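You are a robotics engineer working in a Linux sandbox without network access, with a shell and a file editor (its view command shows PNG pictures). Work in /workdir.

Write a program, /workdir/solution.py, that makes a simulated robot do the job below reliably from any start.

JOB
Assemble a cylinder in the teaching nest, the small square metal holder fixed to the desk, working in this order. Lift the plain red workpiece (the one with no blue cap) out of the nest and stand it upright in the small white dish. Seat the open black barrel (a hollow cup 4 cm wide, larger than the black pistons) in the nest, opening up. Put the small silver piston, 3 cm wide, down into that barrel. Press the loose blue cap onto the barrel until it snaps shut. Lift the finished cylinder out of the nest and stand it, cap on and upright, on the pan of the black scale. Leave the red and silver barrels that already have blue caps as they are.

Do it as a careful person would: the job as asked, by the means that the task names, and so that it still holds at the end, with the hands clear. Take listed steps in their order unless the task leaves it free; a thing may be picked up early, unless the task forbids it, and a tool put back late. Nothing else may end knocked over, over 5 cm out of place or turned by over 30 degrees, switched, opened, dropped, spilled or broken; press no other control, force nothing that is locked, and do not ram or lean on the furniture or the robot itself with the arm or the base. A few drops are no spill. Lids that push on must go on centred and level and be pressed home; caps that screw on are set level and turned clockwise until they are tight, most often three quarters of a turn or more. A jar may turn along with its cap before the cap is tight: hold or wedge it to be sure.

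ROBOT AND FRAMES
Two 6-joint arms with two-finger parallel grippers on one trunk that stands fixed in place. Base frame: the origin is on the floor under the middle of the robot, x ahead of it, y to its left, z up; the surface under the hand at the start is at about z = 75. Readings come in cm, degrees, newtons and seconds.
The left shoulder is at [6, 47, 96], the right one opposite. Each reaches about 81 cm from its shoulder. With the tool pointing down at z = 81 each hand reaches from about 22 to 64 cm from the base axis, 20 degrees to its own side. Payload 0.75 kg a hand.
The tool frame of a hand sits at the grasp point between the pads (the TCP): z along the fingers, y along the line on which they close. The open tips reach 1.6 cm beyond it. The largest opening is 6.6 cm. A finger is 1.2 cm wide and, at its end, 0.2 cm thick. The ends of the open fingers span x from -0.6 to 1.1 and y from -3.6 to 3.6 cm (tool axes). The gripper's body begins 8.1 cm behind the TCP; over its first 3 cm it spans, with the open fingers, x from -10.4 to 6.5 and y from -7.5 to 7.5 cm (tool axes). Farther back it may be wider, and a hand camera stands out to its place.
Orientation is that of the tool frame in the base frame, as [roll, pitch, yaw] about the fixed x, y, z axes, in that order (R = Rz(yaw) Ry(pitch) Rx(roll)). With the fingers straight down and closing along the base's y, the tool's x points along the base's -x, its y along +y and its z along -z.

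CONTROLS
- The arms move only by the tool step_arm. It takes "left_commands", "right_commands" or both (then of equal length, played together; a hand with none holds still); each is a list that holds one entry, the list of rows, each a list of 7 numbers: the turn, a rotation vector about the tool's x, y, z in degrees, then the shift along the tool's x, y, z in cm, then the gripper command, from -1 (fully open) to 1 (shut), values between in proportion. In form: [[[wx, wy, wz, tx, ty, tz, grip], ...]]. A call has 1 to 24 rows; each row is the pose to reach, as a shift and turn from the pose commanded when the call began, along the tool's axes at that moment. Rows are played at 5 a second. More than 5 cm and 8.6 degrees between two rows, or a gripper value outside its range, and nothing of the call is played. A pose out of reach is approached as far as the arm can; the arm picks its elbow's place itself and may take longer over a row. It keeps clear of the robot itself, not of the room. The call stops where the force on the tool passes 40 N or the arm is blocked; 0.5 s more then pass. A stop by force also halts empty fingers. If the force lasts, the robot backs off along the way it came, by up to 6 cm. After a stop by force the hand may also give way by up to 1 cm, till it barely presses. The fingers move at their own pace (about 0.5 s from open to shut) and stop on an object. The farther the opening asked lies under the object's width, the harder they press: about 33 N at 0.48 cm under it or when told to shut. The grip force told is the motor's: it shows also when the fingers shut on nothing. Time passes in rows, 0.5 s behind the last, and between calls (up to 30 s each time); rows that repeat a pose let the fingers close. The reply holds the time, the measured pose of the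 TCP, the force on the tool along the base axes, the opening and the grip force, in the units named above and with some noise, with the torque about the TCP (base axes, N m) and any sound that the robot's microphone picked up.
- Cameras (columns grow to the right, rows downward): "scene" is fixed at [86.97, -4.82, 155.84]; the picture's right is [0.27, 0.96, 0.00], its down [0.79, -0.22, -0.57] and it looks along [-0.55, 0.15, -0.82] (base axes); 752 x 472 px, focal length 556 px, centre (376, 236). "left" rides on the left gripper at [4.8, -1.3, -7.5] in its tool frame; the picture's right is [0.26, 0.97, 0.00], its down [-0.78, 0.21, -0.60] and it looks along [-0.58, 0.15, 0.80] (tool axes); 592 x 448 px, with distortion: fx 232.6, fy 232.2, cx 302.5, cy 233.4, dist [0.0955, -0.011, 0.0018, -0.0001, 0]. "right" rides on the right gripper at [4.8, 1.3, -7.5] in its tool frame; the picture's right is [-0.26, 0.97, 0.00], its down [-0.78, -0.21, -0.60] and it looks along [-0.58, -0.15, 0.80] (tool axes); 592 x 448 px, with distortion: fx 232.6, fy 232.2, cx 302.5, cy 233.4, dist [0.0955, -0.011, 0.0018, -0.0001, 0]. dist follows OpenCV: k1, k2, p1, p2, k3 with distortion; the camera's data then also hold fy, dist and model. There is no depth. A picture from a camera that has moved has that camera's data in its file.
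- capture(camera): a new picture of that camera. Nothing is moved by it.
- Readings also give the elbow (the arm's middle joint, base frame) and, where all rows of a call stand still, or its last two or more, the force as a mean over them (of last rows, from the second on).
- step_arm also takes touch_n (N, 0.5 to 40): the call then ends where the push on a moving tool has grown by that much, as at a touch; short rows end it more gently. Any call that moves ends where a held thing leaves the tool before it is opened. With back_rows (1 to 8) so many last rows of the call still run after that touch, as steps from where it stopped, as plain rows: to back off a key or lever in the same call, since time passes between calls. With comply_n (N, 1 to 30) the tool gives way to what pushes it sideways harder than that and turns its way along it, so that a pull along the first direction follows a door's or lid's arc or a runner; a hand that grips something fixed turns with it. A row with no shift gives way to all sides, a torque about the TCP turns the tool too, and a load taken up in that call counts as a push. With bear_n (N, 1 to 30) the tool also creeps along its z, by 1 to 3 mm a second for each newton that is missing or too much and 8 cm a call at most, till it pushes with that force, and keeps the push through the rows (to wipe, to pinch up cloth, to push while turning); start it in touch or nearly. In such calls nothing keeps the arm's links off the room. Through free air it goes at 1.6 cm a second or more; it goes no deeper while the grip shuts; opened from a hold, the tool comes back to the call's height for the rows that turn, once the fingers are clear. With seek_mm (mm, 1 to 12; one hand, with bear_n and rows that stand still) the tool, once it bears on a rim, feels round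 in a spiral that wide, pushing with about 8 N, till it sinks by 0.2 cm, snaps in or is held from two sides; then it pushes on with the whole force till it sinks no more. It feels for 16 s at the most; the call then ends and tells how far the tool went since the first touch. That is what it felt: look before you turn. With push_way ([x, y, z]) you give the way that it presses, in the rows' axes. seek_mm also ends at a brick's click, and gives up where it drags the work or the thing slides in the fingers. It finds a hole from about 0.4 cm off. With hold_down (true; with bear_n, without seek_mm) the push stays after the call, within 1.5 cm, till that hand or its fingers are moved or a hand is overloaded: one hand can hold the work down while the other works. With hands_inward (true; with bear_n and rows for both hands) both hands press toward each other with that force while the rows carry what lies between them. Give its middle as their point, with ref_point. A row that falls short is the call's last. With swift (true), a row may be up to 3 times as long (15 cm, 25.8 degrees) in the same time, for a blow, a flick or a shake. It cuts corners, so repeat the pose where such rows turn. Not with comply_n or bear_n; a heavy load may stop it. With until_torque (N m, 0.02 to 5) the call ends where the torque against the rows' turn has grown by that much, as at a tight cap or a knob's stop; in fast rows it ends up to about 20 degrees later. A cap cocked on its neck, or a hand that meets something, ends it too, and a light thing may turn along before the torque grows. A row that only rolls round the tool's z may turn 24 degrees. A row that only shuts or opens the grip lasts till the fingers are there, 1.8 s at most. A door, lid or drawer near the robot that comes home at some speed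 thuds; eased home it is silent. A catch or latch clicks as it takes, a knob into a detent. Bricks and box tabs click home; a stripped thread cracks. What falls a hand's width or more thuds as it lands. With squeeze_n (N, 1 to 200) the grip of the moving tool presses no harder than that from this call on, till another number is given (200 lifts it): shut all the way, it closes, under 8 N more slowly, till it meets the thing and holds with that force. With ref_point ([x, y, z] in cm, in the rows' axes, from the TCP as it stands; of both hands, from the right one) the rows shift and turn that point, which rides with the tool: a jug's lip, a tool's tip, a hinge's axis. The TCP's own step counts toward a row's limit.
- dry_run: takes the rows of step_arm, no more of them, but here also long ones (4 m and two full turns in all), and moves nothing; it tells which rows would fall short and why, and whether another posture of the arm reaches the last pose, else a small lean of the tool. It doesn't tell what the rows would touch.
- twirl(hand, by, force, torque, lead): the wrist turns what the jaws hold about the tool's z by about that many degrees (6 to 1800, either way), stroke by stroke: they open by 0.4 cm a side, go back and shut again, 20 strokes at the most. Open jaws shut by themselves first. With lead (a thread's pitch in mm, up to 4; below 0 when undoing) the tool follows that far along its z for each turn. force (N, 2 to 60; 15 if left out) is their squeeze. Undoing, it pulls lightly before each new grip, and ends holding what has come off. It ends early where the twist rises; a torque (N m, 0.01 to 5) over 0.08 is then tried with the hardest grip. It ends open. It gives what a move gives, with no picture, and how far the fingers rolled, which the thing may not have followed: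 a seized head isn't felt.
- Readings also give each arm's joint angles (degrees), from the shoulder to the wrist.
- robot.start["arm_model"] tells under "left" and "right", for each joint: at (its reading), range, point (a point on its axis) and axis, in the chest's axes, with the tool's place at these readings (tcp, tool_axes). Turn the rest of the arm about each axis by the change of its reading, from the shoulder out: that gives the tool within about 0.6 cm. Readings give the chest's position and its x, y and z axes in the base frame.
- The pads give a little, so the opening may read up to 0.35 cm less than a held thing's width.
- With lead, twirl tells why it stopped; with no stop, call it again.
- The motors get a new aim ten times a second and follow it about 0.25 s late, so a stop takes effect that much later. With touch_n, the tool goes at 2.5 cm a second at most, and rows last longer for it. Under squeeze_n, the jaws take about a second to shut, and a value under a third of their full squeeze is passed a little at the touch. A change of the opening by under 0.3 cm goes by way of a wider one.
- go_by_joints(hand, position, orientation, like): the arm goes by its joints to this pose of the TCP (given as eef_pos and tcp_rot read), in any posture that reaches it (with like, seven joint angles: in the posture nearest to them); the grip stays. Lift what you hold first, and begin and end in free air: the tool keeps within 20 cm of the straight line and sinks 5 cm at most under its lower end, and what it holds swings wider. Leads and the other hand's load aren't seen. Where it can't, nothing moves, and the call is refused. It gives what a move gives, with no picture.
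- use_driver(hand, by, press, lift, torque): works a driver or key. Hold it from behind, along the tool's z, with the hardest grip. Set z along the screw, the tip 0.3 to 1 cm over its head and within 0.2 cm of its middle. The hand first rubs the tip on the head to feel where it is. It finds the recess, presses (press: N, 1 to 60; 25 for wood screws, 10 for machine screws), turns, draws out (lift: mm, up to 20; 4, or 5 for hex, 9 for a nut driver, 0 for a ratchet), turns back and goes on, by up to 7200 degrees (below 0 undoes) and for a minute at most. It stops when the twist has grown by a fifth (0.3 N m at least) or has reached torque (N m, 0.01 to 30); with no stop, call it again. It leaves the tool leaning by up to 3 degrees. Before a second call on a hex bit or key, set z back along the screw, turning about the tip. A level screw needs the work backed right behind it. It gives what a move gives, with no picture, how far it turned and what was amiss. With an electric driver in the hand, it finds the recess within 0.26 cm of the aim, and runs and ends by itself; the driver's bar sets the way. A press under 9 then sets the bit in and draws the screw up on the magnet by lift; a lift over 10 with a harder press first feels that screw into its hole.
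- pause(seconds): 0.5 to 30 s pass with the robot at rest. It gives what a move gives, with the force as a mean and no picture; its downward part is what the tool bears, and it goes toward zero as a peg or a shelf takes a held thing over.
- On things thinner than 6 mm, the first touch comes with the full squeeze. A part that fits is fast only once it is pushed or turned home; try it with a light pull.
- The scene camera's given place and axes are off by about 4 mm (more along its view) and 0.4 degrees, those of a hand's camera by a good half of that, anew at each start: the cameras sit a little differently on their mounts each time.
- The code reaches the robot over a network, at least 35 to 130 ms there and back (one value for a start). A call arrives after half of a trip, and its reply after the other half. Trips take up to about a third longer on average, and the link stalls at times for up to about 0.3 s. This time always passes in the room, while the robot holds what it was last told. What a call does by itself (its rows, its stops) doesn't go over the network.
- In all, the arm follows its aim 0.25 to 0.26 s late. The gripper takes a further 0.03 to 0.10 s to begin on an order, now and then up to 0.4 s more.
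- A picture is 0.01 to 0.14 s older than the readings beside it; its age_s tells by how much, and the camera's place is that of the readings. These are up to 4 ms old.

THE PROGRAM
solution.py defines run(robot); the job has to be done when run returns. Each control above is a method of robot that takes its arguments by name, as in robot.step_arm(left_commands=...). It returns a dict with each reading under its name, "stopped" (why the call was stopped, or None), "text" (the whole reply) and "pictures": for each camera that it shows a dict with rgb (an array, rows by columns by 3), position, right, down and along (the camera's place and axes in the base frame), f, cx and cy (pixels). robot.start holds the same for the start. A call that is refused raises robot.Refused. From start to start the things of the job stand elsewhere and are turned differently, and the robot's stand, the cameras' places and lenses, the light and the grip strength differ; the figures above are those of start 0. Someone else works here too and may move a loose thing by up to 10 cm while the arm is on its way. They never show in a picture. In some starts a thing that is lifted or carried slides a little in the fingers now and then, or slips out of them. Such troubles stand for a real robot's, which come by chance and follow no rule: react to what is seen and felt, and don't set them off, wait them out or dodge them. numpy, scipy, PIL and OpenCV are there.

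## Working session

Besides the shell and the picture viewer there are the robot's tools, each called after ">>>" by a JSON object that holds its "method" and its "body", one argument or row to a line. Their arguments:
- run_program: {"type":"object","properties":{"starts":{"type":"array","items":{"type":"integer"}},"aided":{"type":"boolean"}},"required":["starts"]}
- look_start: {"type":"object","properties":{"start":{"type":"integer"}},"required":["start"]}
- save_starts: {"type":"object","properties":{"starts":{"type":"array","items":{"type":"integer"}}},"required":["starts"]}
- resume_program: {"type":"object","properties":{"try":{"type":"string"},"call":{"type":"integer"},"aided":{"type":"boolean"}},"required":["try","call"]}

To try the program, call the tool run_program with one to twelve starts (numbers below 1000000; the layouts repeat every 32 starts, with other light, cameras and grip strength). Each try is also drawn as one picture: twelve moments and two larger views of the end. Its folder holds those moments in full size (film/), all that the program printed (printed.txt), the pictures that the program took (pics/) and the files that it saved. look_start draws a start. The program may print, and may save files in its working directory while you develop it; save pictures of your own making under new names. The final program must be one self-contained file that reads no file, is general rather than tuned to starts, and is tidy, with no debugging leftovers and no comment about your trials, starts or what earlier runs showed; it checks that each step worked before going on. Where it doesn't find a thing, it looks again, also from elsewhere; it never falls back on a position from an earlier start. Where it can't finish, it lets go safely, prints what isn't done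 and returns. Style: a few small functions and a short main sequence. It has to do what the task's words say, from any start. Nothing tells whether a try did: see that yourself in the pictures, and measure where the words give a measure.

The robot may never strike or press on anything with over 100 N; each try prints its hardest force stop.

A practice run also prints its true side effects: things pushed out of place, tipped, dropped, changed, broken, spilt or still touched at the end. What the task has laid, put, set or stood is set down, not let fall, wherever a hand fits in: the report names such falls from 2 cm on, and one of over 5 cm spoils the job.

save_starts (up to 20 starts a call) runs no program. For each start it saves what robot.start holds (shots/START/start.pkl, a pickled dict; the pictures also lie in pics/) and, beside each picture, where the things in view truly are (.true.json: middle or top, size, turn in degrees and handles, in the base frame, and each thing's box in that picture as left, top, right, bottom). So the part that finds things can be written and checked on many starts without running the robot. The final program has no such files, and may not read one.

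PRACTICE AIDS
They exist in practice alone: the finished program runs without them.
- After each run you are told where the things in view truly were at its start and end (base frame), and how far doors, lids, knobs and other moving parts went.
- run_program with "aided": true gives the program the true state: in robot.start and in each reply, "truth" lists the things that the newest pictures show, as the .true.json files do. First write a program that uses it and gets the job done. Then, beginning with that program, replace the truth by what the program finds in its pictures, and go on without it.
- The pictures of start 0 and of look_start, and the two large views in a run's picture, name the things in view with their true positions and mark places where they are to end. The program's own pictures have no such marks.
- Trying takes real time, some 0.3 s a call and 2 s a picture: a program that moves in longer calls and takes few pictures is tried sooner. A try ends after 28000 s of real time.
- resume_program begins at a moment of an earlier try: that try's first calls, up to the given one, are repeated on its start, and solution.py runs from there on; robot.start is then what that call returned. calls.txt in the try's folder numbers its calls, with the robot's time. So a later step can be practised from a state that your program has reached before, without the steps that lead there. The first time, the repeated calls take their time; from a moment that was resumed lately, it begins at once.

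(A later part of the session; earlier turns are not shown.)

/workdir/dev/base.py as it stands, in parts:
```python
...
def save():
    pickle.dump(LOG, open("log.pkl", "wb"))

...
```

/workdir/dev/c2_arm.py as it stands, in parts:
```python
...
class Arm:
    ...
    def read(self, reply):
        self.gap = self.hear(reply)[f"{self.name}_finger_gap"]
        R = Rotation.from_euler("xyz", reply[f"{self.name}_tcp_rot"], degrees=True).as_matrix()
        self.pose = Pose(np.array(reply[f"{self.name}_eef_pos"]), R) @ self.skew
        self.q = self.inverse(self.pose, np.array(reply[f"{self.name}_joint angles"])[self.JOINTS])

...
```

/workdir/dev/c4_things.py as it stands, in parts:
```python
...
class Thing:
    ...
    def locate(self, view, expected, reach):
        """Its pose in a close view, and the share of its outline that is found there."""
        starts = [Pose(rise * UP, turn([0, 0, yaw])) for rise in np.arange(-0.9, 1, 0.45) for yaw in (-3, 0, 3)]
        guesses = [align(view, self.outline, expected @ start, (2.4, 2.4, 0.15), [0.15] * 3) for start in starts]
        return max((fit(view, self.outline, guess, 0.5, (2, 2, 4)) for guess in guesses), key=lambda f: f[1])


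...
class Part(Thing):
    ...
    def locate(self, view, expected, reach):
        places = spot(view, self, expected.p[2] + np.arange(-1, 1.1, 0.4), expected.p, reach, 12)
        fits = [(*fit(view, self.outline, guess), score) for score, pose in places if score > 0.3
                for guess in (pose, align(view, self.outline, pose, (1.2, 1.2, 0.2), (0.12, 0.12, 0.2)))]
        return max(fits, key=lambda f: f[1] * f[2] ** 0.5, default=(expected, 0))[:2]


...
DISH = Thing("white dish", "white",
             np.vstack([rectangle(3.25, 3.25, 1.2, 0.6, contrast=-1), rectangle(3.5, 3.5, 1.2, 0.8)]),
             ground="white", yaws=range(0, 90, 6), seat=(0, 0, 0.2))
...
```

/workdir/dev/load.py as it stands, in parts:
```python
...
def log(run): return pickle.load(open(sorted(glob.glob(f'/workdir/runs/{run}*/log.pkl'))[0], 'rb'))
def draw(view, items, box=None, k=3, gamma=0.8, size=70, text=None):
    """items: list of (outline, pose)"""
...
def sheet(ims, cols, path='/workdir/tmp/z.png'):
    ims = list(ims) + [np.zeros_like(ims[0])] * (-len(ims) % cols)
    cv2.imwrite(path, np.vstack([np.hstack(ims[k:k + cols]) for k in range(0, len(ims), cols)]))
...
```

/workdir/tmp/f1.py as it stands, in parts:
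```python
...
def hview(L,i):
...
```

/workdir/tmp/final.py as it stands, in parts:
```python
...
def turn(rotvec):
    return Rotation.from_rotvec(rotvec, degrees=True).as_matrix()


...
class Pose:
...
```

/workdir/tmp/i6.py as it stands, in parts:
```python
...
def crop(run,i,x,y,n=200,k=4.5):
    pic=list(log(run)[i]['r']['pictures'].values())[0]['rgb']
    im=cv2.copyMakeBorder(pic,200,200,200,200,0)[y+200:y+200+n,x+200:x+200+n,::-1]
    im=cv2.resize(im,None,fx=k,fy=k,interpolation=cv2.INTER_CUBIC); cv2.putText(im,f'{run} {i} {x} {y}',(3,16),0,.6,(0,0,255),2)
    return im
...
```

```bash
cd /workdir && cat > tmp/q2.py <<'EOF'
import pickle,sys,numpy as np
np.set_printoptions(suppress=True,precision=1,linewidth=220)
L=pickle.load(open(f'runs/{sys.argv[1]}/log.pkl','rb')); arm=sys.argv[2]
for i in range(int(sys.argv[3]),min(len(L),int(sys.argv[4]))):
    l=L[i]; r=l['r']
    if f'{arm}_ft_force' not in r: print(i,l['call']); continue
    rows=l['kw'].get(arm+'_commands',[[]])[0]
    F=np.array(r[arm+'_ft_force'])
    print(i,l['call'],len(rows),np.array(r[arm+'_eef_pos']),np.delete(r[arm+'_joint angles'],2),'F',F,round(np.linalg.norm(F),1),(r['stopped'] or '')[:18])
EOF
python3 tmp/q2.py 040_start29 right 1 200; grep plan runs/040_start29/notes.txt
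```

```text
1 go_by_joints 0 [ 31.7 -15.7 102.7] [50.5  9.4 84.4  0.1 86.9 50.4] F [-0.5  0.8 -0.3] 1.0 
2 step_arm 0 [ 31.7 -15.7 102.7] [50.5  9.4 84.4  0.1 86.9 50.4] F [-1.2 -0.2 -0.8] 1.5 
3 go_by_joints 0 [ 31.8 -15.8 102.7] [50.5  9.4 84.4  0.  86.9 50.4] F [-2.4 -4.4 -3.1] 5.9 
4 step_arm 17 [ 35.4 -33.8  97.9] [ 24.2  -4.6 111.   -0.2  73.9   0.4] F [12.8  5.5  0.9] 14.0 
5 capture
6 capture
7 capture
8 step_arm 24 [51.2 -6.9 86.9] [43.7 42.7 63.9 -8.3 53.2 21.2] F [-19.7 -17.7  -1. ] 26.5 
9 step_arm 2 [51.2 -6.9 86.9] [43.7 42.7 63.9 -8.2 53.2 21.2] F [-12.  -11.4   2.1] 16.7 
10 capture
11 step_arm 10 [53.2 -6.3 85.2] [42.8 48.7 55.7 -7.6 55.8 19.6] F [-21.5 -19.9   0.1] 29.3 
12 capture
13 step_arm 6 [53.3 -6.3 83.2] [42.8 49.9 57.4 -8.3 52.4 20.1] F [3.  2.2 5.7] 6.8 
14 capture
15 step_arm 6 [53.4 -6.2 82.1] [42.8 51.  57.6 -8.5 51.1 20.6] F [4.  3.1 5.6] 7.5 
16 capture
17 step_arm 5 [53.2 -6.2 82. ] [42.8 51.  57.6 -8.1 51.3 20.6] F [ 6.1  5.7 -0.8] 8.4 
18 step_arm 1 [53.2 -6.2 82.1] [42.8 51.  57.6 -8.1 51.3 20.6] F [-4.1 -4.3 -1.9] 6.2 
19 step_arm 6 [53.3 -6.2 82.1] [42.8 51.  57.6 -8.1 51.3 20.6] F [-7.2 -6.6  0.1] 9.8 
20 step_arm 8 [53.3 -6.2 84.6] [42.8 49.3 55.7 -7.8 55.3 20.2] F [-3.2 -2.2 -9.9] 10.6 
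21 capture
22 step_arm 16 [41.1  4.1 83.2] [55.6 48.1 61.1 -0.2 49.2 -0.1] F [3.2 5.6 5.8] 8.7 
23 capture
24 step_arm 8 [40.9  3.  81.7] [55.2 47.4 65.3 -0.5 46.1 -0.4] F [16.3 23.9 -4.9] 29.3 
25 capture
26 step_arm 6 [40.8  3.1 80.7] [55.4 48.3 65.7 -0.9 44.8  0.1] F [4.4 4.2 5.3] 8.1 
27 capture
28 step_arm 5 [40.9  3.4 79.8] [55.4 49.7 64.6 -0.5 44.7 -0.2] F [-14.1 -19.    5. ] 24.2 
29 step_arm 5 [40.9  3.4 80. ] [55.4 49.7 64.3 -0.6 44.9 -0.2] F [ 3.3  5.2 -7. ] 9.3 
30 step_arm 6 [40.9  3.3 79.6] [55.4 50.1 64.4 -0.5 44.6 -0.2] F [-4.4 -6.2  4.1] 8.6 
31 step_arm 6 [40.8  3.2 78.9] [55.4 50.8 64.4 -0.6 44.5 -0.2] F [-0.2  1.9  4.2] 4.6 
32 step_arm 6 [40.9  3.2 78.7] [55.4 50.9 64.4 -0.8 44.1 -0.2] F [2.1 2.4 7. ] 7.7 
33 step_arm 6 [40.9  3.3 78.7] [55.4 51.  64.4 -0.8 44.  -0.2] F [-10.  -15.2   9.8] 20.7 
34 step_arm 1 [40.9  3.3 78.7] [55.4 51.1 64.2 -0.7 44.1 -0.2] F [-0.5  0.  -1.3] 1.4 
35 step_arm 6 [40.9  3.3 78.7] [55.4 51.1 64.2 -0.6 44.1 -0.2] F [-0.1  0.3 -0.8] 0.9 
36 step_arm 10 [40.9  3.3 81.3] [55.4 48.7 63.3 -0.3 47.7 -0.4] F [-2.4 -1.5 -9.5] 9.9 
37 step_arm 6 [40.8  3.2 83.2] [55.4 47.  62.9 -0.3 49.9 -0.4] F [-2.3 -2.  -9.9] 10.4 
38 step_arm 10 [40.   1.9 84. ] [55.5 42.2 70.9 -1.3 45.1  0.8] F [2.2 2.3 5.8] 6.6 
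39 capture
40 capture
41 step_arm 24 [ 35.5 -33.8  97.9] [ 24.7  -4.2 110.7  -0.8  74.    0.3] F [10.8  5.7  0.2] 12.2 
42 step_arm 1 [ 35.5 -33.8  97.8] [ 24.7  -4.2 110.7  -0.9  74.    0.3] F [11.3  4.5  0.3] 12.2 
43 capture
44 step_arm 24 [ 61.5 -22.9  84.7] [23.9 43.6 66.5 -1.5 48.4  1.1] F [5.2 2.8 5.5] 8.1 
45 step_arm 3 [ 61.5 -22.9  83.8] [23.9 44.4 66.9 -1.5 47.2  1.1] F [5.6 2.7 5.6] 8.4 
46 capture
47 step_arm 8 [ 63.3 -22.6  81.2] [23.5 50.7 59.9 -1.7 48.1  0.8] F [-23.8  -9.9   2. ] 25.9 
48 capture
49 step_arm 6 [ 63.4 -22.5  79.2] [23.5 52.3 60.9 -1.5 44.7  0.8] F [7.3 3.8 4.9] 9.6 
50 capture
51 step_arm 6 [ 63.4 -22.6  78. ] [23.5 53.5 61.  -1.7 43.8  0.9] F [-2.8 -1.8  4.4] 5.5 
52 capture
53 step_arm 5 [ 63.3 -22.5  78. ] [23.5 53.5 61.  -1.6 44.1  0.9] F [-4.3 -2.1 -6.5] 8.1 
54 step_arm 5 [ 63.3 -22.4  78.1] [23.5 53.5 60.9 -1.1 43.9  0.7] F [-3.8 -1.4 -6.2] 7.4 
55 step_arm 1 [ 63.4 -22.4  78.2] [23.5 53.5 60.9 -1.2 43.8  0.7] F [ 1.4  0.4 -1.3] 2.0 
56 step_arm 6 [ 63.4 -22.4  78.2] [23.5 53.5 60.9 -1.2 43.8  0.7] F [1.8 1.  0.4] 2.1 
57 step_arm 8 [ 63.4 -22.4  80.9] [23.5 51.  60.1 -1.1 47.3  0.7] F [ 6.2  2.2 -8.6] 10.8 
58 capture
59 step_arm 17 [53.  -5.7 86.1] [41.4 46.9 57.8 -0.2 53.1 -0.2] F [12.9  9.9 -1.5] 16.3 
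60 capture
61 step_arm 6 [53.  -6.3 85.2] [41.  46.5 60.2 -0.4 51.1 -0.6] F [24.  21.2 -3.6] 32.2 
62 capture
63 step_arm 6 [53.  -6.2 84.2] [41.  47.4 60.5 -0.2 50.  -0.6] F [4.3 4.1 5.6] 8.2 
64 capture
65 step_arm 5 [53.2 -6.1 83.3] [41.  48.9 59.4 -0.5 49.9 -0.4] F [-18.9 -18.2   2. ] 26.3 
66 step_arm 5 [53.2 -6.  83.4] [41.  48.8 59.4 -0.3 49.7 -0.4] F [17.5 15.1 -5.2] 23.7 
67 step_arm 6 [53.  -6.2 82.7] [41.  49.3 59.7 -0.2 49.8 -0.4] F [-16.5 -14.1   2. ] 21.8 
68 step_arm 6 [52.9 -6.3 82. ] [41.  49.9 59.8 -0.2 49.7 -0.4] F [-19.1 -16.7   2.5] 25.5 
69 step_arm 6 [53.  -6.2 82. ] [41.  50.  59.7 -0.2 49.3 -0.4] F [-12.  -10.9   5.7] 17.2 
70 step_arm 6 [53.1 -6.1 82. ] [41.  50.1 59.6 -0.2 49.1 -0.4] F [-9.4 -8.9  8.7] 15.6 
71 step_arm 1 [53.1 -6.1 82. ] [41.  50.1 59.6 -0.3 49.2 -0.4] F [-5.4 -5.5 -1.2] 7.8 
72 step_arm 6 [53.1 -6.2 82. ] [41.  50.1 59.5 -0.3 49.2 -0.4] F [ 1.2  0.8 -0.4] 1.5 
73 step_arm 10 [53.1 -6.2 84.8] [41.  48.  58.  -0.3 53.  -0.4] F [-1.  -1.4 -9.2] 9.4 
74 step_arm 9 [51.8 -7.1 86.5] [41.4 42.9 64.4 -1.3 51.2  0.4] F [11.4  9.2  4.6] 15.4 
75 capture
76 step_arm 24 [ 35.5 -33.9  97.8] [ 24.6  -4.2 110.8  -1.   73.9   0.3] F [12.2  7.3 -0.3] 14.2 
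77 step_arm 2 [ 35.5 -33.9  97.8] [ 24.6  -4.2 110.8  -1.   73.9   0.3] F [11.4  5.8 -0.6] 12.8 
78 capture
79 step_arm 24 [ 61.4 -10.6  87.4] [ 30.   45.9  63.2  19.7  34.4 -31.7] F [-22.  -12.3   2.6] 25.3 
80 step_arm 5 [ 61.5 -10.5  82.5] [ 30.   50.3  64.7  23.8  28.7 -36.3] F [5.3 4.8 5.8] 9.2 
81 capture
82 step_arm 13 [64.1 -8.7 80.9] [ 30.4  59.5  49.9  19.4  33.2 -31.3] F [-27.9 -17.1   3.3] 32.9 
83 capture
84 step_arm 6 [64.1 -8.7 79. ] [ 30.4  61.4  49.8  20.6  31.4 -33. ] F [-9.1 -4.2  5.4] 11.4 
85 capture
86 step_arm 5 [64.1 -8.6 77.9] [ 30.5  62.7  49.4  21.   30.5 -33.4] F [-22.2 -13.    7.4] 26.8 
87 capture
88 step_arm 5 [64.3 -8.6 78.1] [ 30.4  62.7  49.2  20.9  30.3 -33.8] F [ 0.5 -0.2 -6.3] 6.3 
89 step_arm 1 [64.3 -8.6 78.1] [ 30.4  62.7  49.2  21.1  30.3 -34. ] F [-13.5  -6.5   0. ] 15.0 
90 step_arm 6 [64.4 -8.6 78.3] [ 30.4  62.7  48.9  20.5  30.6 -33.8] F [-18.2  -9.8   0.9] 20.7 
91 step_arm 8 [64.3 -8.7 81.2] [ 30.4  59.4  49.5  18.7  33.4 -32.1] F [ 3.   0.6 -7.9] 8.5 
92 capture
93 step_arm 16 [54.7 -4.8 89.4] [41.3 59.8 25.3 -1.4 78.4 -0.3] F [-22.  -19.6  -4.3] 29.8 
94 capture
95 step_arm 14 [54.5 -4.9 88.5] [41.3 58.2 30.1 -1.3 75.4  0. ] F [3.5 4.1 0.4] 5.4 stopped in row 5 (
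96 go_by_joints 0 [54.5 -4.9 88.5] [41.3 58.2 30.  -1.3 75.5  0. ] F [-21.7 -17.9  -4.9] 28.6 
97 step_arm 6 [54.5 -5.  90. ] [41.3 59.9 23.7 -1.3 80.7 -0.4] F [-13.6 -12.6  -1.9] 18.6 
98 step_arm 17 [56.5 -5.  88.1] [38.9 58.9 30.2  2.8 70.6 -7.2] F [-14.6 -13.   -3.8] 19.9 stopped in row 6 (
99 go_by_joints 0 [56.5 -5.  88.2] [38.9 58.9 30.2  2.8 70.8 -7.2] F [-20.2 -16.9  -4.6] 26.7 
100 step_arm 6 [56.5 -5.  89.3] [38.9 60.9 24.   2.7 75.6 -7. ] F [13.8 12.5  3.7] 19.0 
101 step_arm 16 [59.5 -5.4 87.1] [ 35.8  59.1  33.6   8.1  60.7 -15.9] F [-18.2 -11.5  -2.6] 21.7 stopped in row 7 (
102 go_by_joints 0 [59.5 -5.4 87.4] [ 35.8  59.1  33.2   8.   61.2 -15.9] F [-21.2 -15.1  -4.5] 26.4 
103 step_arm 6 [59.6 -5.4 88.1] [ 35.8  58.8  32.6   7.6  61.6 -15.3] F [-2.4 -0.7  3. ] 3.9 stopped in row 3 (
104 go_by_joints 0 [59.6 -5.4 88. ] [ 35.8  58.8  32.7   7.7  61.5 -15.3] F [-10.7  -5.9  -2.7] 12.5 
105 step_arm 6 [59.5 -5.6 89.3] [ 35.8  58.7  30.3   7.2  64.6 -14.8] F [-27.4 -19.3  -4.9] 33.9 
106 step_arm 14 [60.4 -5.8 88.5] [ 34.8  58.2  33.6   9.2  59.7 -17.7] F [-27.8 -20.4  -2.9] 34.6 stopped in row 5 (
[7] plan red workpiece right [(1.4, 22, [43.0, 49.0, 61.0, -8.0, 49.0, 21.0]), (0.5, 22, [56.0, 49.0, 69.0, 0.0, 40.0, -0.0])]
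[43] plan black barrel right [(0.7, 22, [24.0, 52.0, 63.0, -1.0, 43.0, 1.0]), (0.8, 22, [42.0, 48.0, 63.0, -1.0, 47.0, 1.0])]
[78] plan silver piston right [(7.8, 40, [31.0, 62.0, 52.0, 22.0, 30.0, -33.0]), (5.0, 16, [41.0, 53.0, 48.0, -1.0, 63.0, 0.0])]
```

```bash
cd /workdir && cat > tmp/q3.py <<'EOF'
import glob,pickle,sys,numpy as np
np.set_printoptions(suppress=True,precision=1,linewidth=220)
rows=[]
for d in sorted(glob.glob('runs/03[0-5]_start*')+glob.glob('runs/02[35]_start*')+glob.glob('runs/040_start*')):
    try: L=pickle.load(open(d+'/log.pkl','rb'))
    except Exception: continue
    for arm in ('left','right'):
        for i,l in enumerate(L):
            r=l['r']
            if l['call']=='step_arm' and arm+'_commands' in l['kw']:
                rows.append((d[5:],arm,i,*np.delete(r[arm+'_joint angles'],2),*r[arm+'_ft_force'],*r[arm+'_eef_pos'],'force' in (r['stopped'] or '')))
pickle.dump(rows,open('tmp/forces.pkl','wb'))
print(len(rows))
EOF
python3 tmp/q3.py; cat > tmp/q4.py <<'EOF'
import pickle,numpy as np,collections
np.set_printoptions(suppress=True,precision=1,linewidth=220)
rows=pickle.load(open('tmp/forces.pkl','rb'))
A=np.array([r[3:] for r in rows],float); F=np.linalg.norm(A[:,6:9],axis=1); E=A[:,2]
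for lo in range(10,120,5):
    m=(E>=lo)&(E<lo+5)
    if m.any(): print(lo,m.sum(),np.percentile(F[m],[50,90,99,100]),int(A[m,-1].sum()))
g=collections.defaultdict(list)
for k,r in enumerate(rows): g[r[0],r[1]].append(k)
out=[]
for key,ks in g.items():
    ks=np.array(ks)
    if len(ks)>30:
        m=ks[(E[ks]>45)&(E[ks]<70)]
        out.append((round(E[ks].min()),key,round(F[ks].max()),round(np.percentile(F[m],97)) if len(m)>10 else -1,int(A[ks,-1].sum())))
for o in sorted(out)[:28]: print(o)
print(np.percentile([o[3] for o in out if o[3]>0],[0,10,50,90,100]))
EOF
python3 tmp/q4.py
```

```text
13691
20 2 [18.8 18.9 19.  19. ] 0
25 1 [29.8 29.8 29.8 29.8] 0
30 9 [24.8 34.3 34.6 34.6] 5
35 10 [ 7.8 17.7 29.8 31.2] 0
40 29 [15.3 28.  35.3 37.1] 0
45 154 [12.  28.3 35.  36.1] 0
50 611 [14.6 26.7 31.8 34.1] 0
55 1635 [11.1 25.8 30.9 33.8] 0
60 2976 [10.4 23.5 29.2 32.2] 1
65 2858 [ 9.5 21.8 26.6 29.6] 0
70 1055 [ 7.8 19.2 24.4 27.5] 1
75 1016 [ 8.5 18.  22.8 25.3] 0
80 681 [ 8.  16.8 21.9 24.4] 0
85 369 [ 8.3 17.2 20.9 23.1] 0
90 254 [ 8.5 15.8 20.  20.3] 0
95 144 [ 9.1 15.9 18.9 19.1] 0
100 129 [ 8.8 16.6 18.8 19.5] 0
105 215 [11.2 14.9 17.  19.3] 0
110 1108 [12.  14.5 16.2 17.8] 0
115 236 [ 8.  14.2 18.  19. ] 0
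(24, ('040_start29', 'right'), 35, 31, 5)
(31, ('033_start110', 'right'), 36, 32, 0)
(31, ('034_start110', 'right'), 37, 30, 0)
(33, ('031_start77', 'right'), 34, 25, 0)
(37, ('023_start6', 'right'), 32, 28, 0)
(38, ('030_start73', 'right'), 32, 26, 0)
(40, ('023_start8', 'left'), 27, 26, 0)
(41, ('031_start77', 'left'), 28, 23, 0)
(42, ('035_start161', 'right'), 30, 28, 0)
(44, ('033_start110', 'left'), 29, 28, 0)
(44, ('034_start134', 'right'), 32, 29, 0)
(44, ('035_start142', 'left'), 28, 26, 0)
(45, ('031_start102', 'right'), 31, 28, 0)
(46, ('023_start12', 'right'), 30, 29, 0)
(46, ('023_start14', 'right'), 31, 27, 0)
(46, ('025_start6', 'right'), 32, 27, 0)
(46, ('030_start65', 'right'), 32, 27, 0)
(46, ('033_start113', 'right'), 30, 29, 0)
(46, ('033_start128', 'right'), 30, 27, 0)
(47, ('025_start16', 'right'), 29, 28, 0)
(47, ('033_start1', 'right'), 32, 28, 0)
(47, ('033_start112', 'right'), 31, 29, 0)
(47, ('034_start139', 'right'), 33, 31, 0)
(48, ('023_start1', 'right'), 31, 30, 0)
(48, ('025_start17', 'right'), 31, 27, 0)
(48, ('030_start74', 'left'), 29, 25, 0)
(48, ('032_start102', 'right'), 30, 26, 0)
(48, ('032_start108', 'right'), 30, 28, 0)
[20. 23. 26. 29. 32.]
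```

```bash
cd /workdir && grep -v "steer\|sink" runs/040_start21/notes.txt | cut -c1-230 | head -90; cat dev/load.py; cat tmp/f1.py | head -40
```

```text
[5] sight red workpiece [(0.48, 0.48, [48.0, -6.4, 78.8])]
[6] sight white dish [(0.49, 0.49, [37.5, 14.7, 75.2])]
[7] sight red workpiece [(0.47, 0.47, [48.0, -6.4, 78.8])]
[7] plan red workpiece left [(3.2, 40, [55.0, 53.0, 60.0, -24.0, 30.0, 35.0]), (2.6, 40, [31.0, 31.0, 116.0, 75.0, 35.0, -124.0])]
[10] left calibrate [-0.12  0.09  0.11] 0.96
[10] left measure red workpiece [48.34 -6.98 78.86] [-2.62 -3.89] 0.6
[12] left follow red workpiece [47.95 -7.27 79.14] [1.31 1.12] 0.46 skew [ 3.58 -0.22 -3.02]
[13] left measure red workpiece [48.24 -7.29 78.95] [0.51 0.29] 0.63
[15] left follow red workpiece [48.21 -7.23 78.94] [-0.44 -0.15] 0.63 skew [ 3.16 -0.46 -2.69]
[17] left follow red workpiece [48.15 -7.27 78.96] [-0.09  0.09] 0.58 skew [ 3.46 -0.2  -2.93]
[21] grasp [ 0.   -0.1  -0.02]
[25] left held [1.69 0.02 2.62] [-0.64 -0.01 -0.77] 0.67 3.84
[28] left held [1.7  0.02 2.63] [-0.64 -0.01 -0.77] 0.71 3.84
[28] left measure white dish [36.72 14.83 74.48] [ 2.3 -0.5] 0.84
[30] left held [1.71 0.02 2.62] [-0.64 -0.01 -0.77] 0.75 3.84
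[30] left follow white dish [36.74 14.72 74.69] [ 2.86 -1.48] 0.61 skew [ 3.45 -0.07 -2.91]
[31] left held [1.71 0.02 2.62] [-0.64 -0.01 -0.77] 0.71 3.84
[31] left measure white dish [36.77 14.7  74.68] [ 3.87 -1.03] 0.66
[33] left held [1.71 0.01 2.62] [-0.64 -0.   -0.77] 0.73 3.84
[33] left follow white dish [36.78 14.65 74.67] [ 3.36 -1.2 ] 0.6 skew [ 3.45 -0.07 -2.91]
[34] left held [1.7  0.01 2.63] [-0.64 -0.01 -0.77] 0.72 3.84
[34] left measure white dish [36.79 14.63 74.65] [ 3.81 -0.45] 0.59
[34] TROUBLE the white dish is not at [36.8 14.7 74.7]
[49] left measure red workpiece [37.54 14.67 75.4 ] [0. 0.] 0
[51] left measure red workpiece [37.54 14.67 75.4 ] [0. 0.] 0
[51] TROUBLE the red workpiece is not at [37.5 14.7 75.4]
[55] sight white dish []
[59] sight white dish []
[62] sight white dish []
[65] right calibrate [ 0.03 -0.01  0.02] 0.99
[65] sight white dish []
[68] sight white dish []
[71] sight white dish []
[74] sight white dish []
[77] sight white dish []
[80] sight white dish []
[83] sight white dish []
[83] TROUBLE the white dish is not to be seen
[89] left measure red workpiece [37.54 14.67 75.4 ] [0. 0.] 0
[91] left measure red workpiece [37.54 14.67 75.4 ] [0. 0.] 0
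[91] TROUBLE the red workpiece is not at [37.5 14.7 75.4]
[95] sight white dish [(0.48, 0.48, [37.5, 14.7, 75.2])]
[96] plan red workpiece right [(0.4, 16, [43.0, 43.0, 67.0, -0.0, 54.0, -0.0])]
[100] stray red workpiece [49.11 -7.45 81.  ] [48.53 -6.9  80.8 ] 21.16 0.77
[100] righting red workpiece right 8.29 endwise False residual 0.32 spot [30. -9. 77.] [ 48.18  45.39  67.66 -17.91  53.49  75.71]
[102] right measure red workpiece [48.35 -7.04 80.66] [-20.12  -0.63] 0.82
[104] right follow red workpiece [48.46 -7.12 80.72] [-20.46  -0.8 ] 0.8 skew [0. 0. 0.]
[106] right follow red workpiece [48.52 -7.19 80.68] [-20.62  -0.55] 0.71 skew [0. 0. 0.]
[108] right follow red workpiece [48.55 -7.22 80.67] [-20.89  -0.33] 0.69 skew [0. 0. 0.]
[110] grasp [ 0.19  0.09 -0.05]
[114] right held [0.42 0.01 1.43] [ 0.03  0.01 -1.  ] 0.65 3.84
[120] lay [-0.36 -0.62 -0.49] 2.54 85.27
[123] TROUBLE the red workpiece had toppled
[130] left measure red workpiece [37.54 14.67 75.4 ] [0. 0.] 0
[132] left measure red workpiece [37.54 14.67 75.4 ] [0. 0.] 0
[132] TROUBLE the red workpiece is not at [37.5 14.7 75.4]
[136] plan red workpiece right [(0.0, 4, [59.0, 30.0, 100.0, -0.0, 46.0, -0.0])]
[139] stray red workpiece [29.   -9.25 76.3 ] [29.52 -9.4  76.33] 1.72 0.87
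[139] plan red workpiece left [(0.5, 22, [69.0, 50.0, 67.0, -6.0, 41.0, 3.0]), (1.0, 22, [53.0, 29.0, 110.0, -33.0, 30.0, 62.0])]
[143] left measure red workpiece [29.49 -9.7  74.9 ] [ 0.6  -1.22] 0.71
[145] left follow red workpiece [29.66 -9.85 74.91] [ 0.09 -0.02] 0.76 skew [ 3.34 -1.42 -2.93]
[147] left follow red workpiece [29.64 -9.79 74.91] [-0.02 -0.04] 0.74 skew [ 3.26 -1.47 -2.9 ]
[149] left follow red workpiece [29.56 -9.79 74.94] [0.09 0.  ] 0.71 skew [ 3.3  -1.51 -2.92]
[151] grasp [-0.07 -0.05 -0.06]
[155] left held [ 1.14 -0.    2.91] [-0.37  0.   -0.93] 0.77 3.84
[156] TROUBLE the left arm was stopped: stopped in row 9 (left hand): the held thing left the tool; the commanded pose is now the measured one
[160] left measure red workpiece [37.54 14.67 75.4 ] [0. 0.] 0
[162] left measure red workpiece [37.54 14.67 75.4 ] [0. 0.] 0
[162] TROUBLE the red workpiece is not at [37.5 14.7 75.4]
[165] plan red workpiece right [(0.0, 4, [59.0, 30.0, 100.0, -0.0, 46.0, -0.0])]
[168] stray red workpiece [28.75 -9.   76.3 ] [29.23 -9.15 76.33] 1.74 0.87
[168] plan red workpiece left [(0.5, 22, [69.0, 50.0, 67.0, -5.0, 43.0, 2.0]), (0.9, 22, [52.0, 29.0, 109.0, -30.0, 31.0, 58.0])]
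[172] left measure red workpiece [29.36 -9.71 74.92] [ 0.09 -0.37] 0.69
[174] left follow red workpiece [29.43 -9.66 74.92] [-0.06  0.38] 0.75 skew [ 3.26 -1.91 -2.92]
[176] left follow red workpiece [29.36 -9.59 74.91] [-0.1   0.16] 0.73 skew [ 3.18 -1.53 -2.88]
[178] left follow red workpiece [29.32 -9.56 74.96] [ 0.16 -0.03] 0.74 skew [ 3.21 -1.35 -2.88]
[181] grasp [ 0.11  0.02 -0.02]
[185] left held [ 1.1  -0.02  2.97] [-0.36  0.01 -0.93] 0.79 3.84
[188] left held [ 1.12 -0.02  2.96] [-0.37  0.01 -0.93] 0.81 3.84
[188] left measure white dish [38.39 14.38 75.16] [-1.19  0.81] 0.84
[190] left held [ 1.12 -0.02  2.95] [-0.37  0.01 -0.93] 0.82 3.84
[190] left follow white dish [38.39 14.37 75.11] [-2.75  0.98] 0.83 skew [ 3.08 -1.44 -2.83]
[192] left held [ 1.13 -0.02  2.95] [-0.37  0.01 -0.93] 0.78 3.84
[192] left follow white dish [38.35 14.37 75.11] [-3.61  0.71] 0.82 skew [ 3.08 -1.44 -2.83]
[203] left measure red workpiece [38.91 13.88 75.58] [-1.43  1.64] 0.74
[204] base white dish 0.98 [ 0.36 -0.36  0.21]
[206] sight black barrel []
[206] sight black barrel [(0.64, 0.64, [57.0, -24.8, 75.2])]
[206] plan black barrel right [(0.3, 16, [24.0, 43.0, 79.0, -0.0, 41.0, -0.0]), (0.3, 16, [44.0, 44.0, 70.0, -0.0, 50.0, -0.0])]
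[208] right measure black barrel [ 57.32 -24.79  74.99] [ 0.41 -1.63] 0.92
import glob, pickle, json, sys, time
def note(*a): pass
for _f in sorted(glob.glob('/workdir/dev/c[0-9]_*.py')): exec(compile(open(_f).read(), _f, 'exec'))
np.set_printoptions(suppress=True, linewidth=200, precision=2)
def start(i): return pickle.load(open(f'/workdir/shots/{i}/start.pkl', 'rb'))
def things(i):
    out = []
    for c in ['scene', 'left', 'right']: out += json.load(open(f'/workdir/shots/{i}/pics/000_{c}.true.json'))['things']
    return out
def truth(i):
    out = {}
    for t in things(i):
        n = t['name'] + ('' if 'centre' in t else ' top')
        if n == 'blue barrel cap' and t['centre'][2] > 76.5: n = 'capped'
        out[n] = t
    if 'teaching nest on the desk top' in out:
        N = np.array(out['teaching nest on the desk top']['top'])
        for n, d in (('parts scale', (8.5, 19.5, -2.9)), ('silver piston', (11.2, -2, -2.4)), ('blue barrel cap', (16.5, -17.5, -3.25))):
            out.setdefault(n, dict(centre=(N + d).tolist()))
    return out
def log(run): return pickle.load(open(sorted(glob.glob(f'/workdir/runs/{run}*/log.pkl'))[0], 'rb'))
def draw(view, items, box=None, k=3, gamma=0.8, size=70, text=None):
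    """items: list of (outline, pose)"""
    pts = [view.project((pose @ o(pose.inv @ view.pose.p)[:, :3])[view.shows(pose @ o(pose.inv @ view.pose.p)[:, :3])]) for o, pose in items]
    c = view.project(items[0][1] @ items[0][0](np.array([9., 0, 9]))[:, :3].mean(0)) if box is None else np.array(box)
    x, y = np.clip(c - size, -390, 500).astype(int)
    im = cv2.copyMakeBorder(view.picture['rgb'], 400, 600, 400, 600, 0)[y + 400:y + 400 + 2 * size, x + 400:x + 400 + 2 * size, ::-1]
    im = cv2.resize((255 * (im / 255) ** gamma).astype('uint8'), None, fx=k, fy=k, interpolation=cv2.INTER_CUBIC)
    for P, col in zip(pts, [(0, 255, 0), (255, 0, 255), (0, 255, 255)] * 3):
        for q in P: cv2.circle(im, tuple((((q - [x, y] + .5) * k - .5) * 16).round().astype(int)), 12, col, -1, cv2.LINE_AA, 4)
    if text: cv2.putText(im, text, (3, 16), 0, 0.55, (0, 0, 255), 2)
    return im
def sheet(ims, cols, path='/workdir/tmp/z.png'):
    ims = list(ims) + [np.zeros_like(ims[0])] * (-len(ims) % cols)
    cv2.imwrite(path, np.vstack([np.hstack(ims[k:k + cols]) for k in range(0, len(ims), cols)]))
def views(L, name, err=(0, 0, 0)):
    """index -> View of hand camera, tool pose from the camera pose (no skew)"""
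    s = L[0]['r']; gap = OPEN; out = {}
    mount = Pose(np.array(s[name + '_eef_pos']), Rotation.from_euler('xyz', s[name + '_tcp_rot'], degrees=True).as_matrix()).inv @ camera_pose(s['pictures'][name])
    for i, l in enumerate(L):
        gap = l['r'].get(name + '_finger_gap', gap)
        if l['call'] == 'capture' and l['kw']['camera'] == name:
            pic = l['r']['pictures'][name]; tool = camera_pose(pic) @ mount.inv
            v = View(pic, tool @ (mount + np.array(err)), tool, gap); v.truth = l['r'].get('truth')
            out[i] = v
    return out
class _Fake: Refused = KeyError
def joints(L, name):
    """call index -> (commanded joints per row, joints before, joints after, pose after)"""
    r = _Fake(); r.start = L[0]['r']; arm = Arm(r, name); out = {}; cmd = None
    for i, l in enumerate(L[1:], 1):
        q0 = arm.q.copy()
        if l['call'] == 'go_by_joints' and l['kw']['hand'] == name:
            cmd = Pose(np.array(l['kw']['position']), Rotation.from_euler('xyz', l['kw']['orientation'], degrees=True).as_matrix()); arm.read(l['r'])
        elif l['call'] == 'step_arm' and name + '_commands' in l['kw']:
            poses = [cmd @ Pose(np.array(x[3:6]), turn(x[:3])) for x in l['kw'][name + '_commands'][0]]; cmd = poses[-1]
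            arm.read(l['r']); qs = []; q = arm.q
            for p in poses[::-1]: q = arm.inverse(p, q); qs.append(q)
            out[i] = (np.array(qs[::-1]), q0, arm.q.copy(), arm.pose)
    return out, arm
exec(open('dev/load.py').read())
def hview(L,i):
    e=L[i]; name=e['kw']['camera']; pic=e['r']['pictures'][name]; s=L[0]['r']
    mount=Pose(np.array(s[name+'_eef_pos']),Rotation.from_euler('xyz',s[name+'_tcp_rot'],degrees=True).as_matrix()).inv@camera_pose(s['pictures'][name])
    st=L[i]['state']['hands'][name=='right']; sk=L[i-1]['state']['hands'][name=='right']['skew']; tool=camera_pose(pic)@mount.inv@Pose(*sk)
    gap=next(l['r'][name+'_finger_gap'] for l in L[i::-1] if name+'_finger_gap' in l['r'])
    v=View(pic,tool@Pose(*st['eye']),tool,gap); v.truth=e['r'].get('truth')
    if st['part']: v.cover(globals()[st['part']],tool@Pose(*st['held']))
    return v
```

```bash
cd /workdir && cat > tmp/q5.py <<'EOF'
exec(open('tmp/f1.py').read())
L=log('040_start21'); ims=[]
for i,p in ((28,[36.72,14.83,74.48]),(30,[36.74,14.72,74.69]),(33,[36.78,14.65,74.67]),(34,[36.79,14.63,74.65])):
    v=hview(L,i); pose,share=DISH.locate(v,Pose(np.array(p),turn([0,0,49])),4)
    ims.append(draw(v,[(DISH.outline,pose)],size=150,k=1.3,text=f'{i} {share:.2f}') if 0 else cv2.resize(draw(v,[(DISH.outline,pose)],size=150,k=2,text=f'{i} {share:.2f}'),(400,400),interpolation=cv2.INTER_AREA))
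sheet(ims,4,'tmp/v.png')
EOF
python3 tmp/q5.py; ls runs/036_start22/pics | grep png | tr '\n' ' '; echo; ls runs/036_start24/pics | grep png | tr '\n' ' '
```

```text
000_left.png 000_right.png 000_scene.png 006_scene.png 007_scene.png 008_scene.png 012_left.png 014_left.png 017_left.png 019_left.png 026_left.png 029_left.png 032_left.png 034_left.png 049_left.png 050_left.png 054_scene.png 058_right.png 060_right.png 061_right.png 067_right.png 071_right.png 078_right.png 081_right.png 083_right.png 086_right.png 102_right.png 104_scene.png 107_left.png 110_left.png 112_left.png 114_left.png 115_left.png 124_left.png 144_scene.png 147_left.png 150_left.png 152_left.png 156_left.png 161_left.png 163_left.png 165_left.png 167_left.png 182_left.png 183_left.png 185_scene.png 189_right.png 191_right.png 194_right.png 196_right.png 203_right.png 206_right.png 208_right.png 210_right.png 211_right.png 236_right.png 239_scene.png 240_scene.png 242_left.png 244_left.png 246_left.png 248_left.png 253_left.png 255_left.png 268_left.png 270_scene.png 
000_left.png 000_right.png 000_scene.png 010_scene.png 011_scene.png 012_scene.png 018_left.png 020_left.png 021_left.png 024_left.png 026_left.png 031_left.png 033_left.png 036_left.png 038_left.png 051_left.png 052_left.png 057_scene.png 063_right.png 065_right.png 068_right.png 071_right.png 076_right.png 080_right.png 082_right.png 085_right.png 100_right.png 105_scene.png 110_left.png 112_left.png 113_left.png 117_left.png 120_left.png 126_left.png 128_left.png 130_left.png 132_left.png 149_left.png 150_left.png 155_scene.png 160_right.png 162_right.png 164_right.png 166_right.png 170_right.png 173_right.png 175_right.png 177_right.png 198_right.png 199_right.png 201_right.png 234_right.png 236_right.png 243_scene.png 247_right.png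 249_right.png 252_right.png 254_right.png 258_right.png 260_right.png 262_right.png 264_right.png 286_right.png 290_scene.png 291_scene.png 295_left.png 297_left.png 299_left.png 301_left.png 306_left.png 308_left.png 317_left.png 322_scene.png 
```

View /workdir/tmp/v.png

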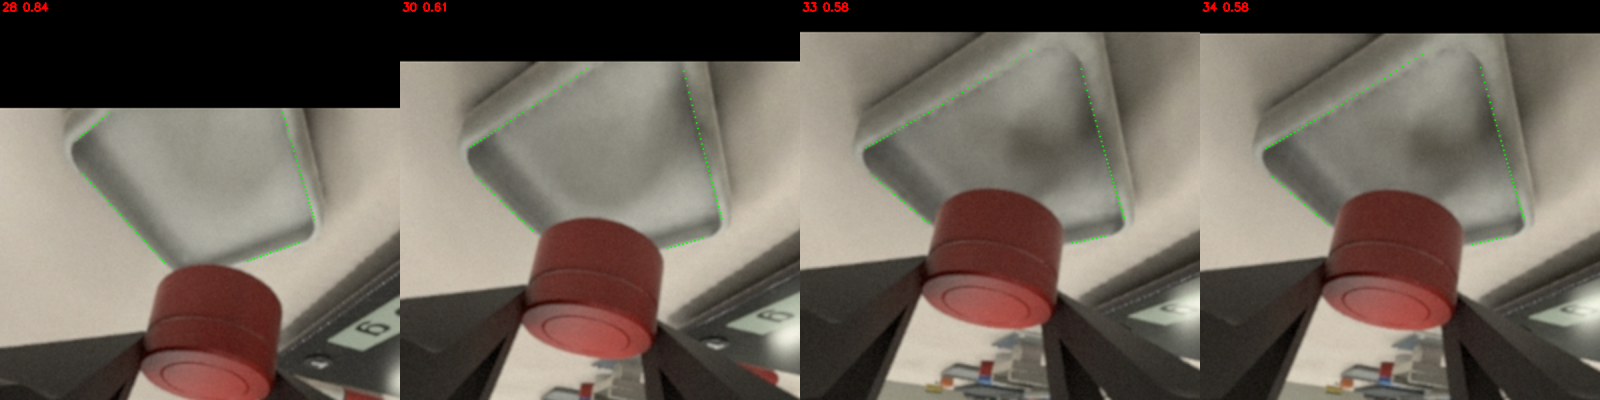

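```bash
cd /workdir && python3 - <<'EOF'
from PIL import Image, ImageDraw
names=['22/114_left','22/115_left','22/124_left','22/161_left','24/177_right','24/198_right','24/199_right','24/201_right']
W=Image.new('RGB',(4*400,2*400))
for k,n in enumerate(names):
    s,f=n.split('/')
    im=Image.open(f'runs/036_start{s}/pics/{f}.png').crop((160,0,440,280)).resize((400,400),Image.LANCZOS); ImageDraw.Draw(im).text((5,5),n,fill=(255,255,0))
    W.paste(im,(400*(k%4),400*(k//4)))
W.save('tmp/v.png')
EOF
grep -v "steer\|sink" runs/040_start24/notes.txt | grep -A22 "plan loose" | cut -c1-200
```

```text
[133] plan loose blue cap right [(3.1, 46, [38.0, 60.0, 59.0, -52.0, 36.0, 75.0]), (1.6, 35, [51.0, 49.0, 64.0, -3.0, 34.0, 2.0])]
[137] right measure loose blue cap [ 65.37 -13.47  75.4 ] [-2.45  0.27] 0.79
[139] right follow loose blue cap [ 65.04 -13.54  75.26] [0.69 0.09] 0.83 skew [-1.78  1.55  1.28]
[141] right follow loose blue cap [ 65.08 -13.55  75.28] [-0.02 -0.05] 0.88 skew [-1.84  0.86  1.36]
[144] right follow loose blue cap [ 65.03 -13.53  75.28] [-0.09  0.03] 0.9 skew [-1.81  0.88  1.32]
[144] grasp [0.02 0.07 0.01]
[148] right held [0.89 0.01 1.84] [-0.72 -0.01 -0.7 ] 0.88 3.8
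[150] right held [ 1.08 -0.01  2.05] [-0.76 -0.   -0.65] 0.89 3.77
[150] right measure black barrel [48.03  3.07 78.57] [1.28 1.  ] 0.6
[152] right held [ 1.07 -0.01  2.05] [-0.76 -0.   -0.65] 0.89 3.77
[152] right follow black barrel [48.    3.14 78.6 ] [1.21 1.84] 0.6 skew [-1.7   0.34  1.27]
[154] right held [ 1.07 -0.01  2.05] [-0.76 -0.   -0.65] 0.91 3.77
[154] right follow black barrel [48.07  3.27 78.66] [0.54 1.5 ] 0.62 skew [-1.76 -0.54  1.35]
[159] slide [-0.13 -0.04  0.03] []
[160] slide [0.02 0.08 0.  ] []
[161] slide [ 0.12  0.16 -0.01] []
[167] press 8 [-0.06 -0.02 -0.19] []
[168] press 16 [-0.09 -0.09 -0.23] []
[170] right held [ 2.38 -0.06  3.19] [-0.96 -0.01 -0.29] 0.49 3.8
[170] right follow black barrel [48.38  3.48 78.12] [-0.06  0.03] 0.38 skew [-1.92 -1.14  1.49]
[171] right held [ 2.37 -0.09  3.22] [-0.96 -0.01 -0.29] 0.48 3.8
[171] right measure black barrel [48.42  3.52 78.61] [1.05 1.23] 0.63
[174] right held [ 2.37 -0.02  3.25] [-0.96 -0.   -0.29] 0.47 3.8
```

View /workdir/tmp/v.png

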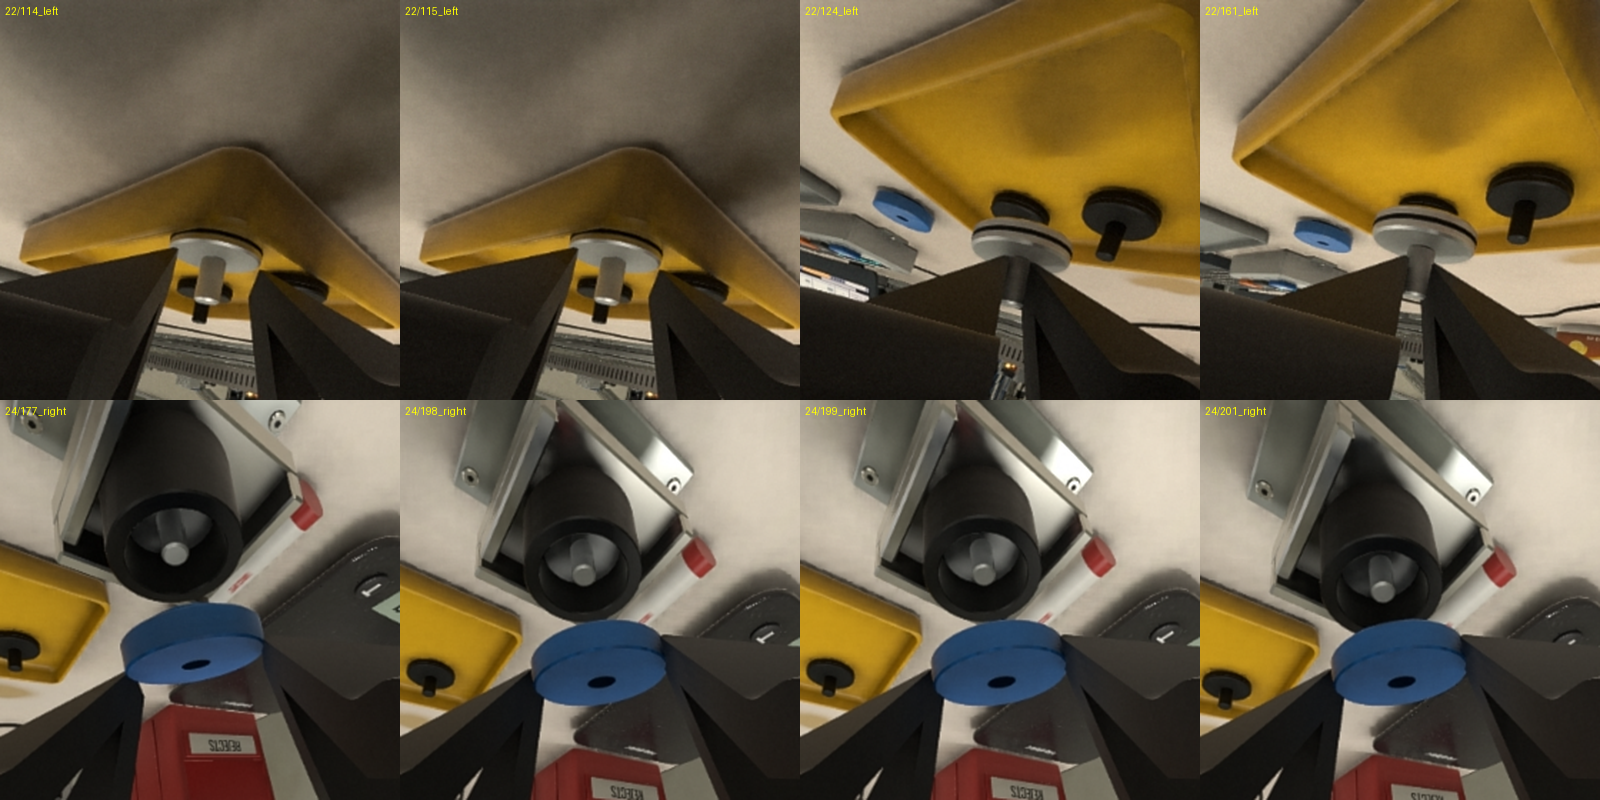

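```bash
cd /workdir && grep -v "steer\|sink" runs/040_start24/notes.txt | grep -A70 "^\[174\] right held" | cut -c1-150 | grep -v "held" | head -40; cat > tmp/q6.py <<'EOF'
import glob,re,numpy as np,collections
S=collections.defaultdict(list); low=[]
for d in sorted(glob.glob('runs/03[3-5]_start*')+glob.glob('runs/040_start*')):
    part=None
    for line in open(d+'/notes.txt'):
        m=re.search(r'plan (.*?) (left|right)',line)
        if m: part=m[1]
        m=re.match(r'\[(\d+)\] (\w+) held \[(.*?)\] \[(.*?)\] (\S+) (\S+)',line)
        if m:
            S[part].append(float(m[5]))
            if float(m[5])<0.6: low.append((d[5:],m[1],part,m[3],m[4],m[5]))
for k,v in S.items(): print(k,len(v),np.percentile(v,[0,2,10,50,90]))
for l in low: print(*l)
EOF
python3 tmp/q6.py | cut -c1-140 | head -60
```

```text
[174] right follow black barrel [48.44  3.5  78.59] [1.75 1.36] 0.13 skew [-1.9  -1.78  1.5 ]
[175] right measure black barrel [48.42  4.52 79.27] [-1.75 -2.46] 0.65
[180] slide [-0.25 -0.23 -1.34] []
[181] slide [-0.1   0.11 -1.3 ] []
[182] slide [ 0.2   0.03 -1.36] []
[191] press 8 [-0.12  0.01 -0.34] ['snap']
[197] right measure finished cylinder [48.26  3.24 78.72] [0.72 0.65] 0.78
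[201] sight scale [(0.61, 0.61, [56.5, 22.3, 75.2])]
[202] sight finished cylinder [(0.59, 0.59, [48.2, 3.1, 78.8])]
[202] plan finished cylinder left [(0.8, 22, [46.0, 45.0, 70.0, 0.0, 41.0, 17.0]), (0.5, 22, [23.0, 39.0, 85.0, 13.0, 33.0, -11.0])]
[206] left calibrate [ 0.22  0.01 -0.54] 0.83
[206] left measure finished cylinder [48.56  3.7  79.34] [ 1.66 -0.45] 0.84
[208] left follow finished cylinder [48.79  3.5  79.41] [-0.2   0.04] 0.75 skew [-6.52 -0.56  3.04]
[210] left follow finished cylinder [48.79  3.54 79.39] [ 0.03 -0.12] 0.81 skew [-6.46 -0.36  3.  ]
[212] left follow finished cylinder [48.8   3.54 79.4 ] [-0.21 -0.1 ] 0.77 skew [-6.37 -0.45  2.97]
[212] grasp [ 0.01 -0.   -0.01]
[218] left measure scale [56.53 22.34 75.2 ] [0. 0.] 1.0
[226] left calibrate [ 0.22  0.01 -0.54] 0.83
[226] left measure finished cylinder [56.8  22.35 77.46] [-1.75 -0.01] 0.73
[230] sight scale [(0.59, 0.59, [56.5, 22.3, 75.2])]
[230] base scale [0.03 0.01 0.62]
red workpiece 177 [0.65   0.7004 0.77   0.88   0.93  ]
black barrel 147 [0.41   0.6592 0.67   0.71   0.76  ]
silver piston 135 [0.77 0.8  0.84 0.88 0.92]
loose blue cap 140 [0.47   0.4878 0.88   0.92   0.96  ]
finished cylinder 79 [0.68  0.728 0.768 0.85  0.89 ]
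034_start112 60 black barrel 1.46 0.01 2.5  -0.64 -0.01 -0.77 0.41
040_start24 170 loose blue cap  2.38 -0.06  3.19 -0.96 -0.01 -0.29 0.49
040_start24 171 loose blue cap  2.37 -0.09  3.22 -0.96 -0.01 -0.29 0.48
040_start24 174 loose blue cap  2.37 -0.02  3.25 -0.96 -0.   -0.29 0.47
040_start24 175 loose blue cap  2.37 -0.02  3.25 -0.96  0.01 -0.29 0.47
```

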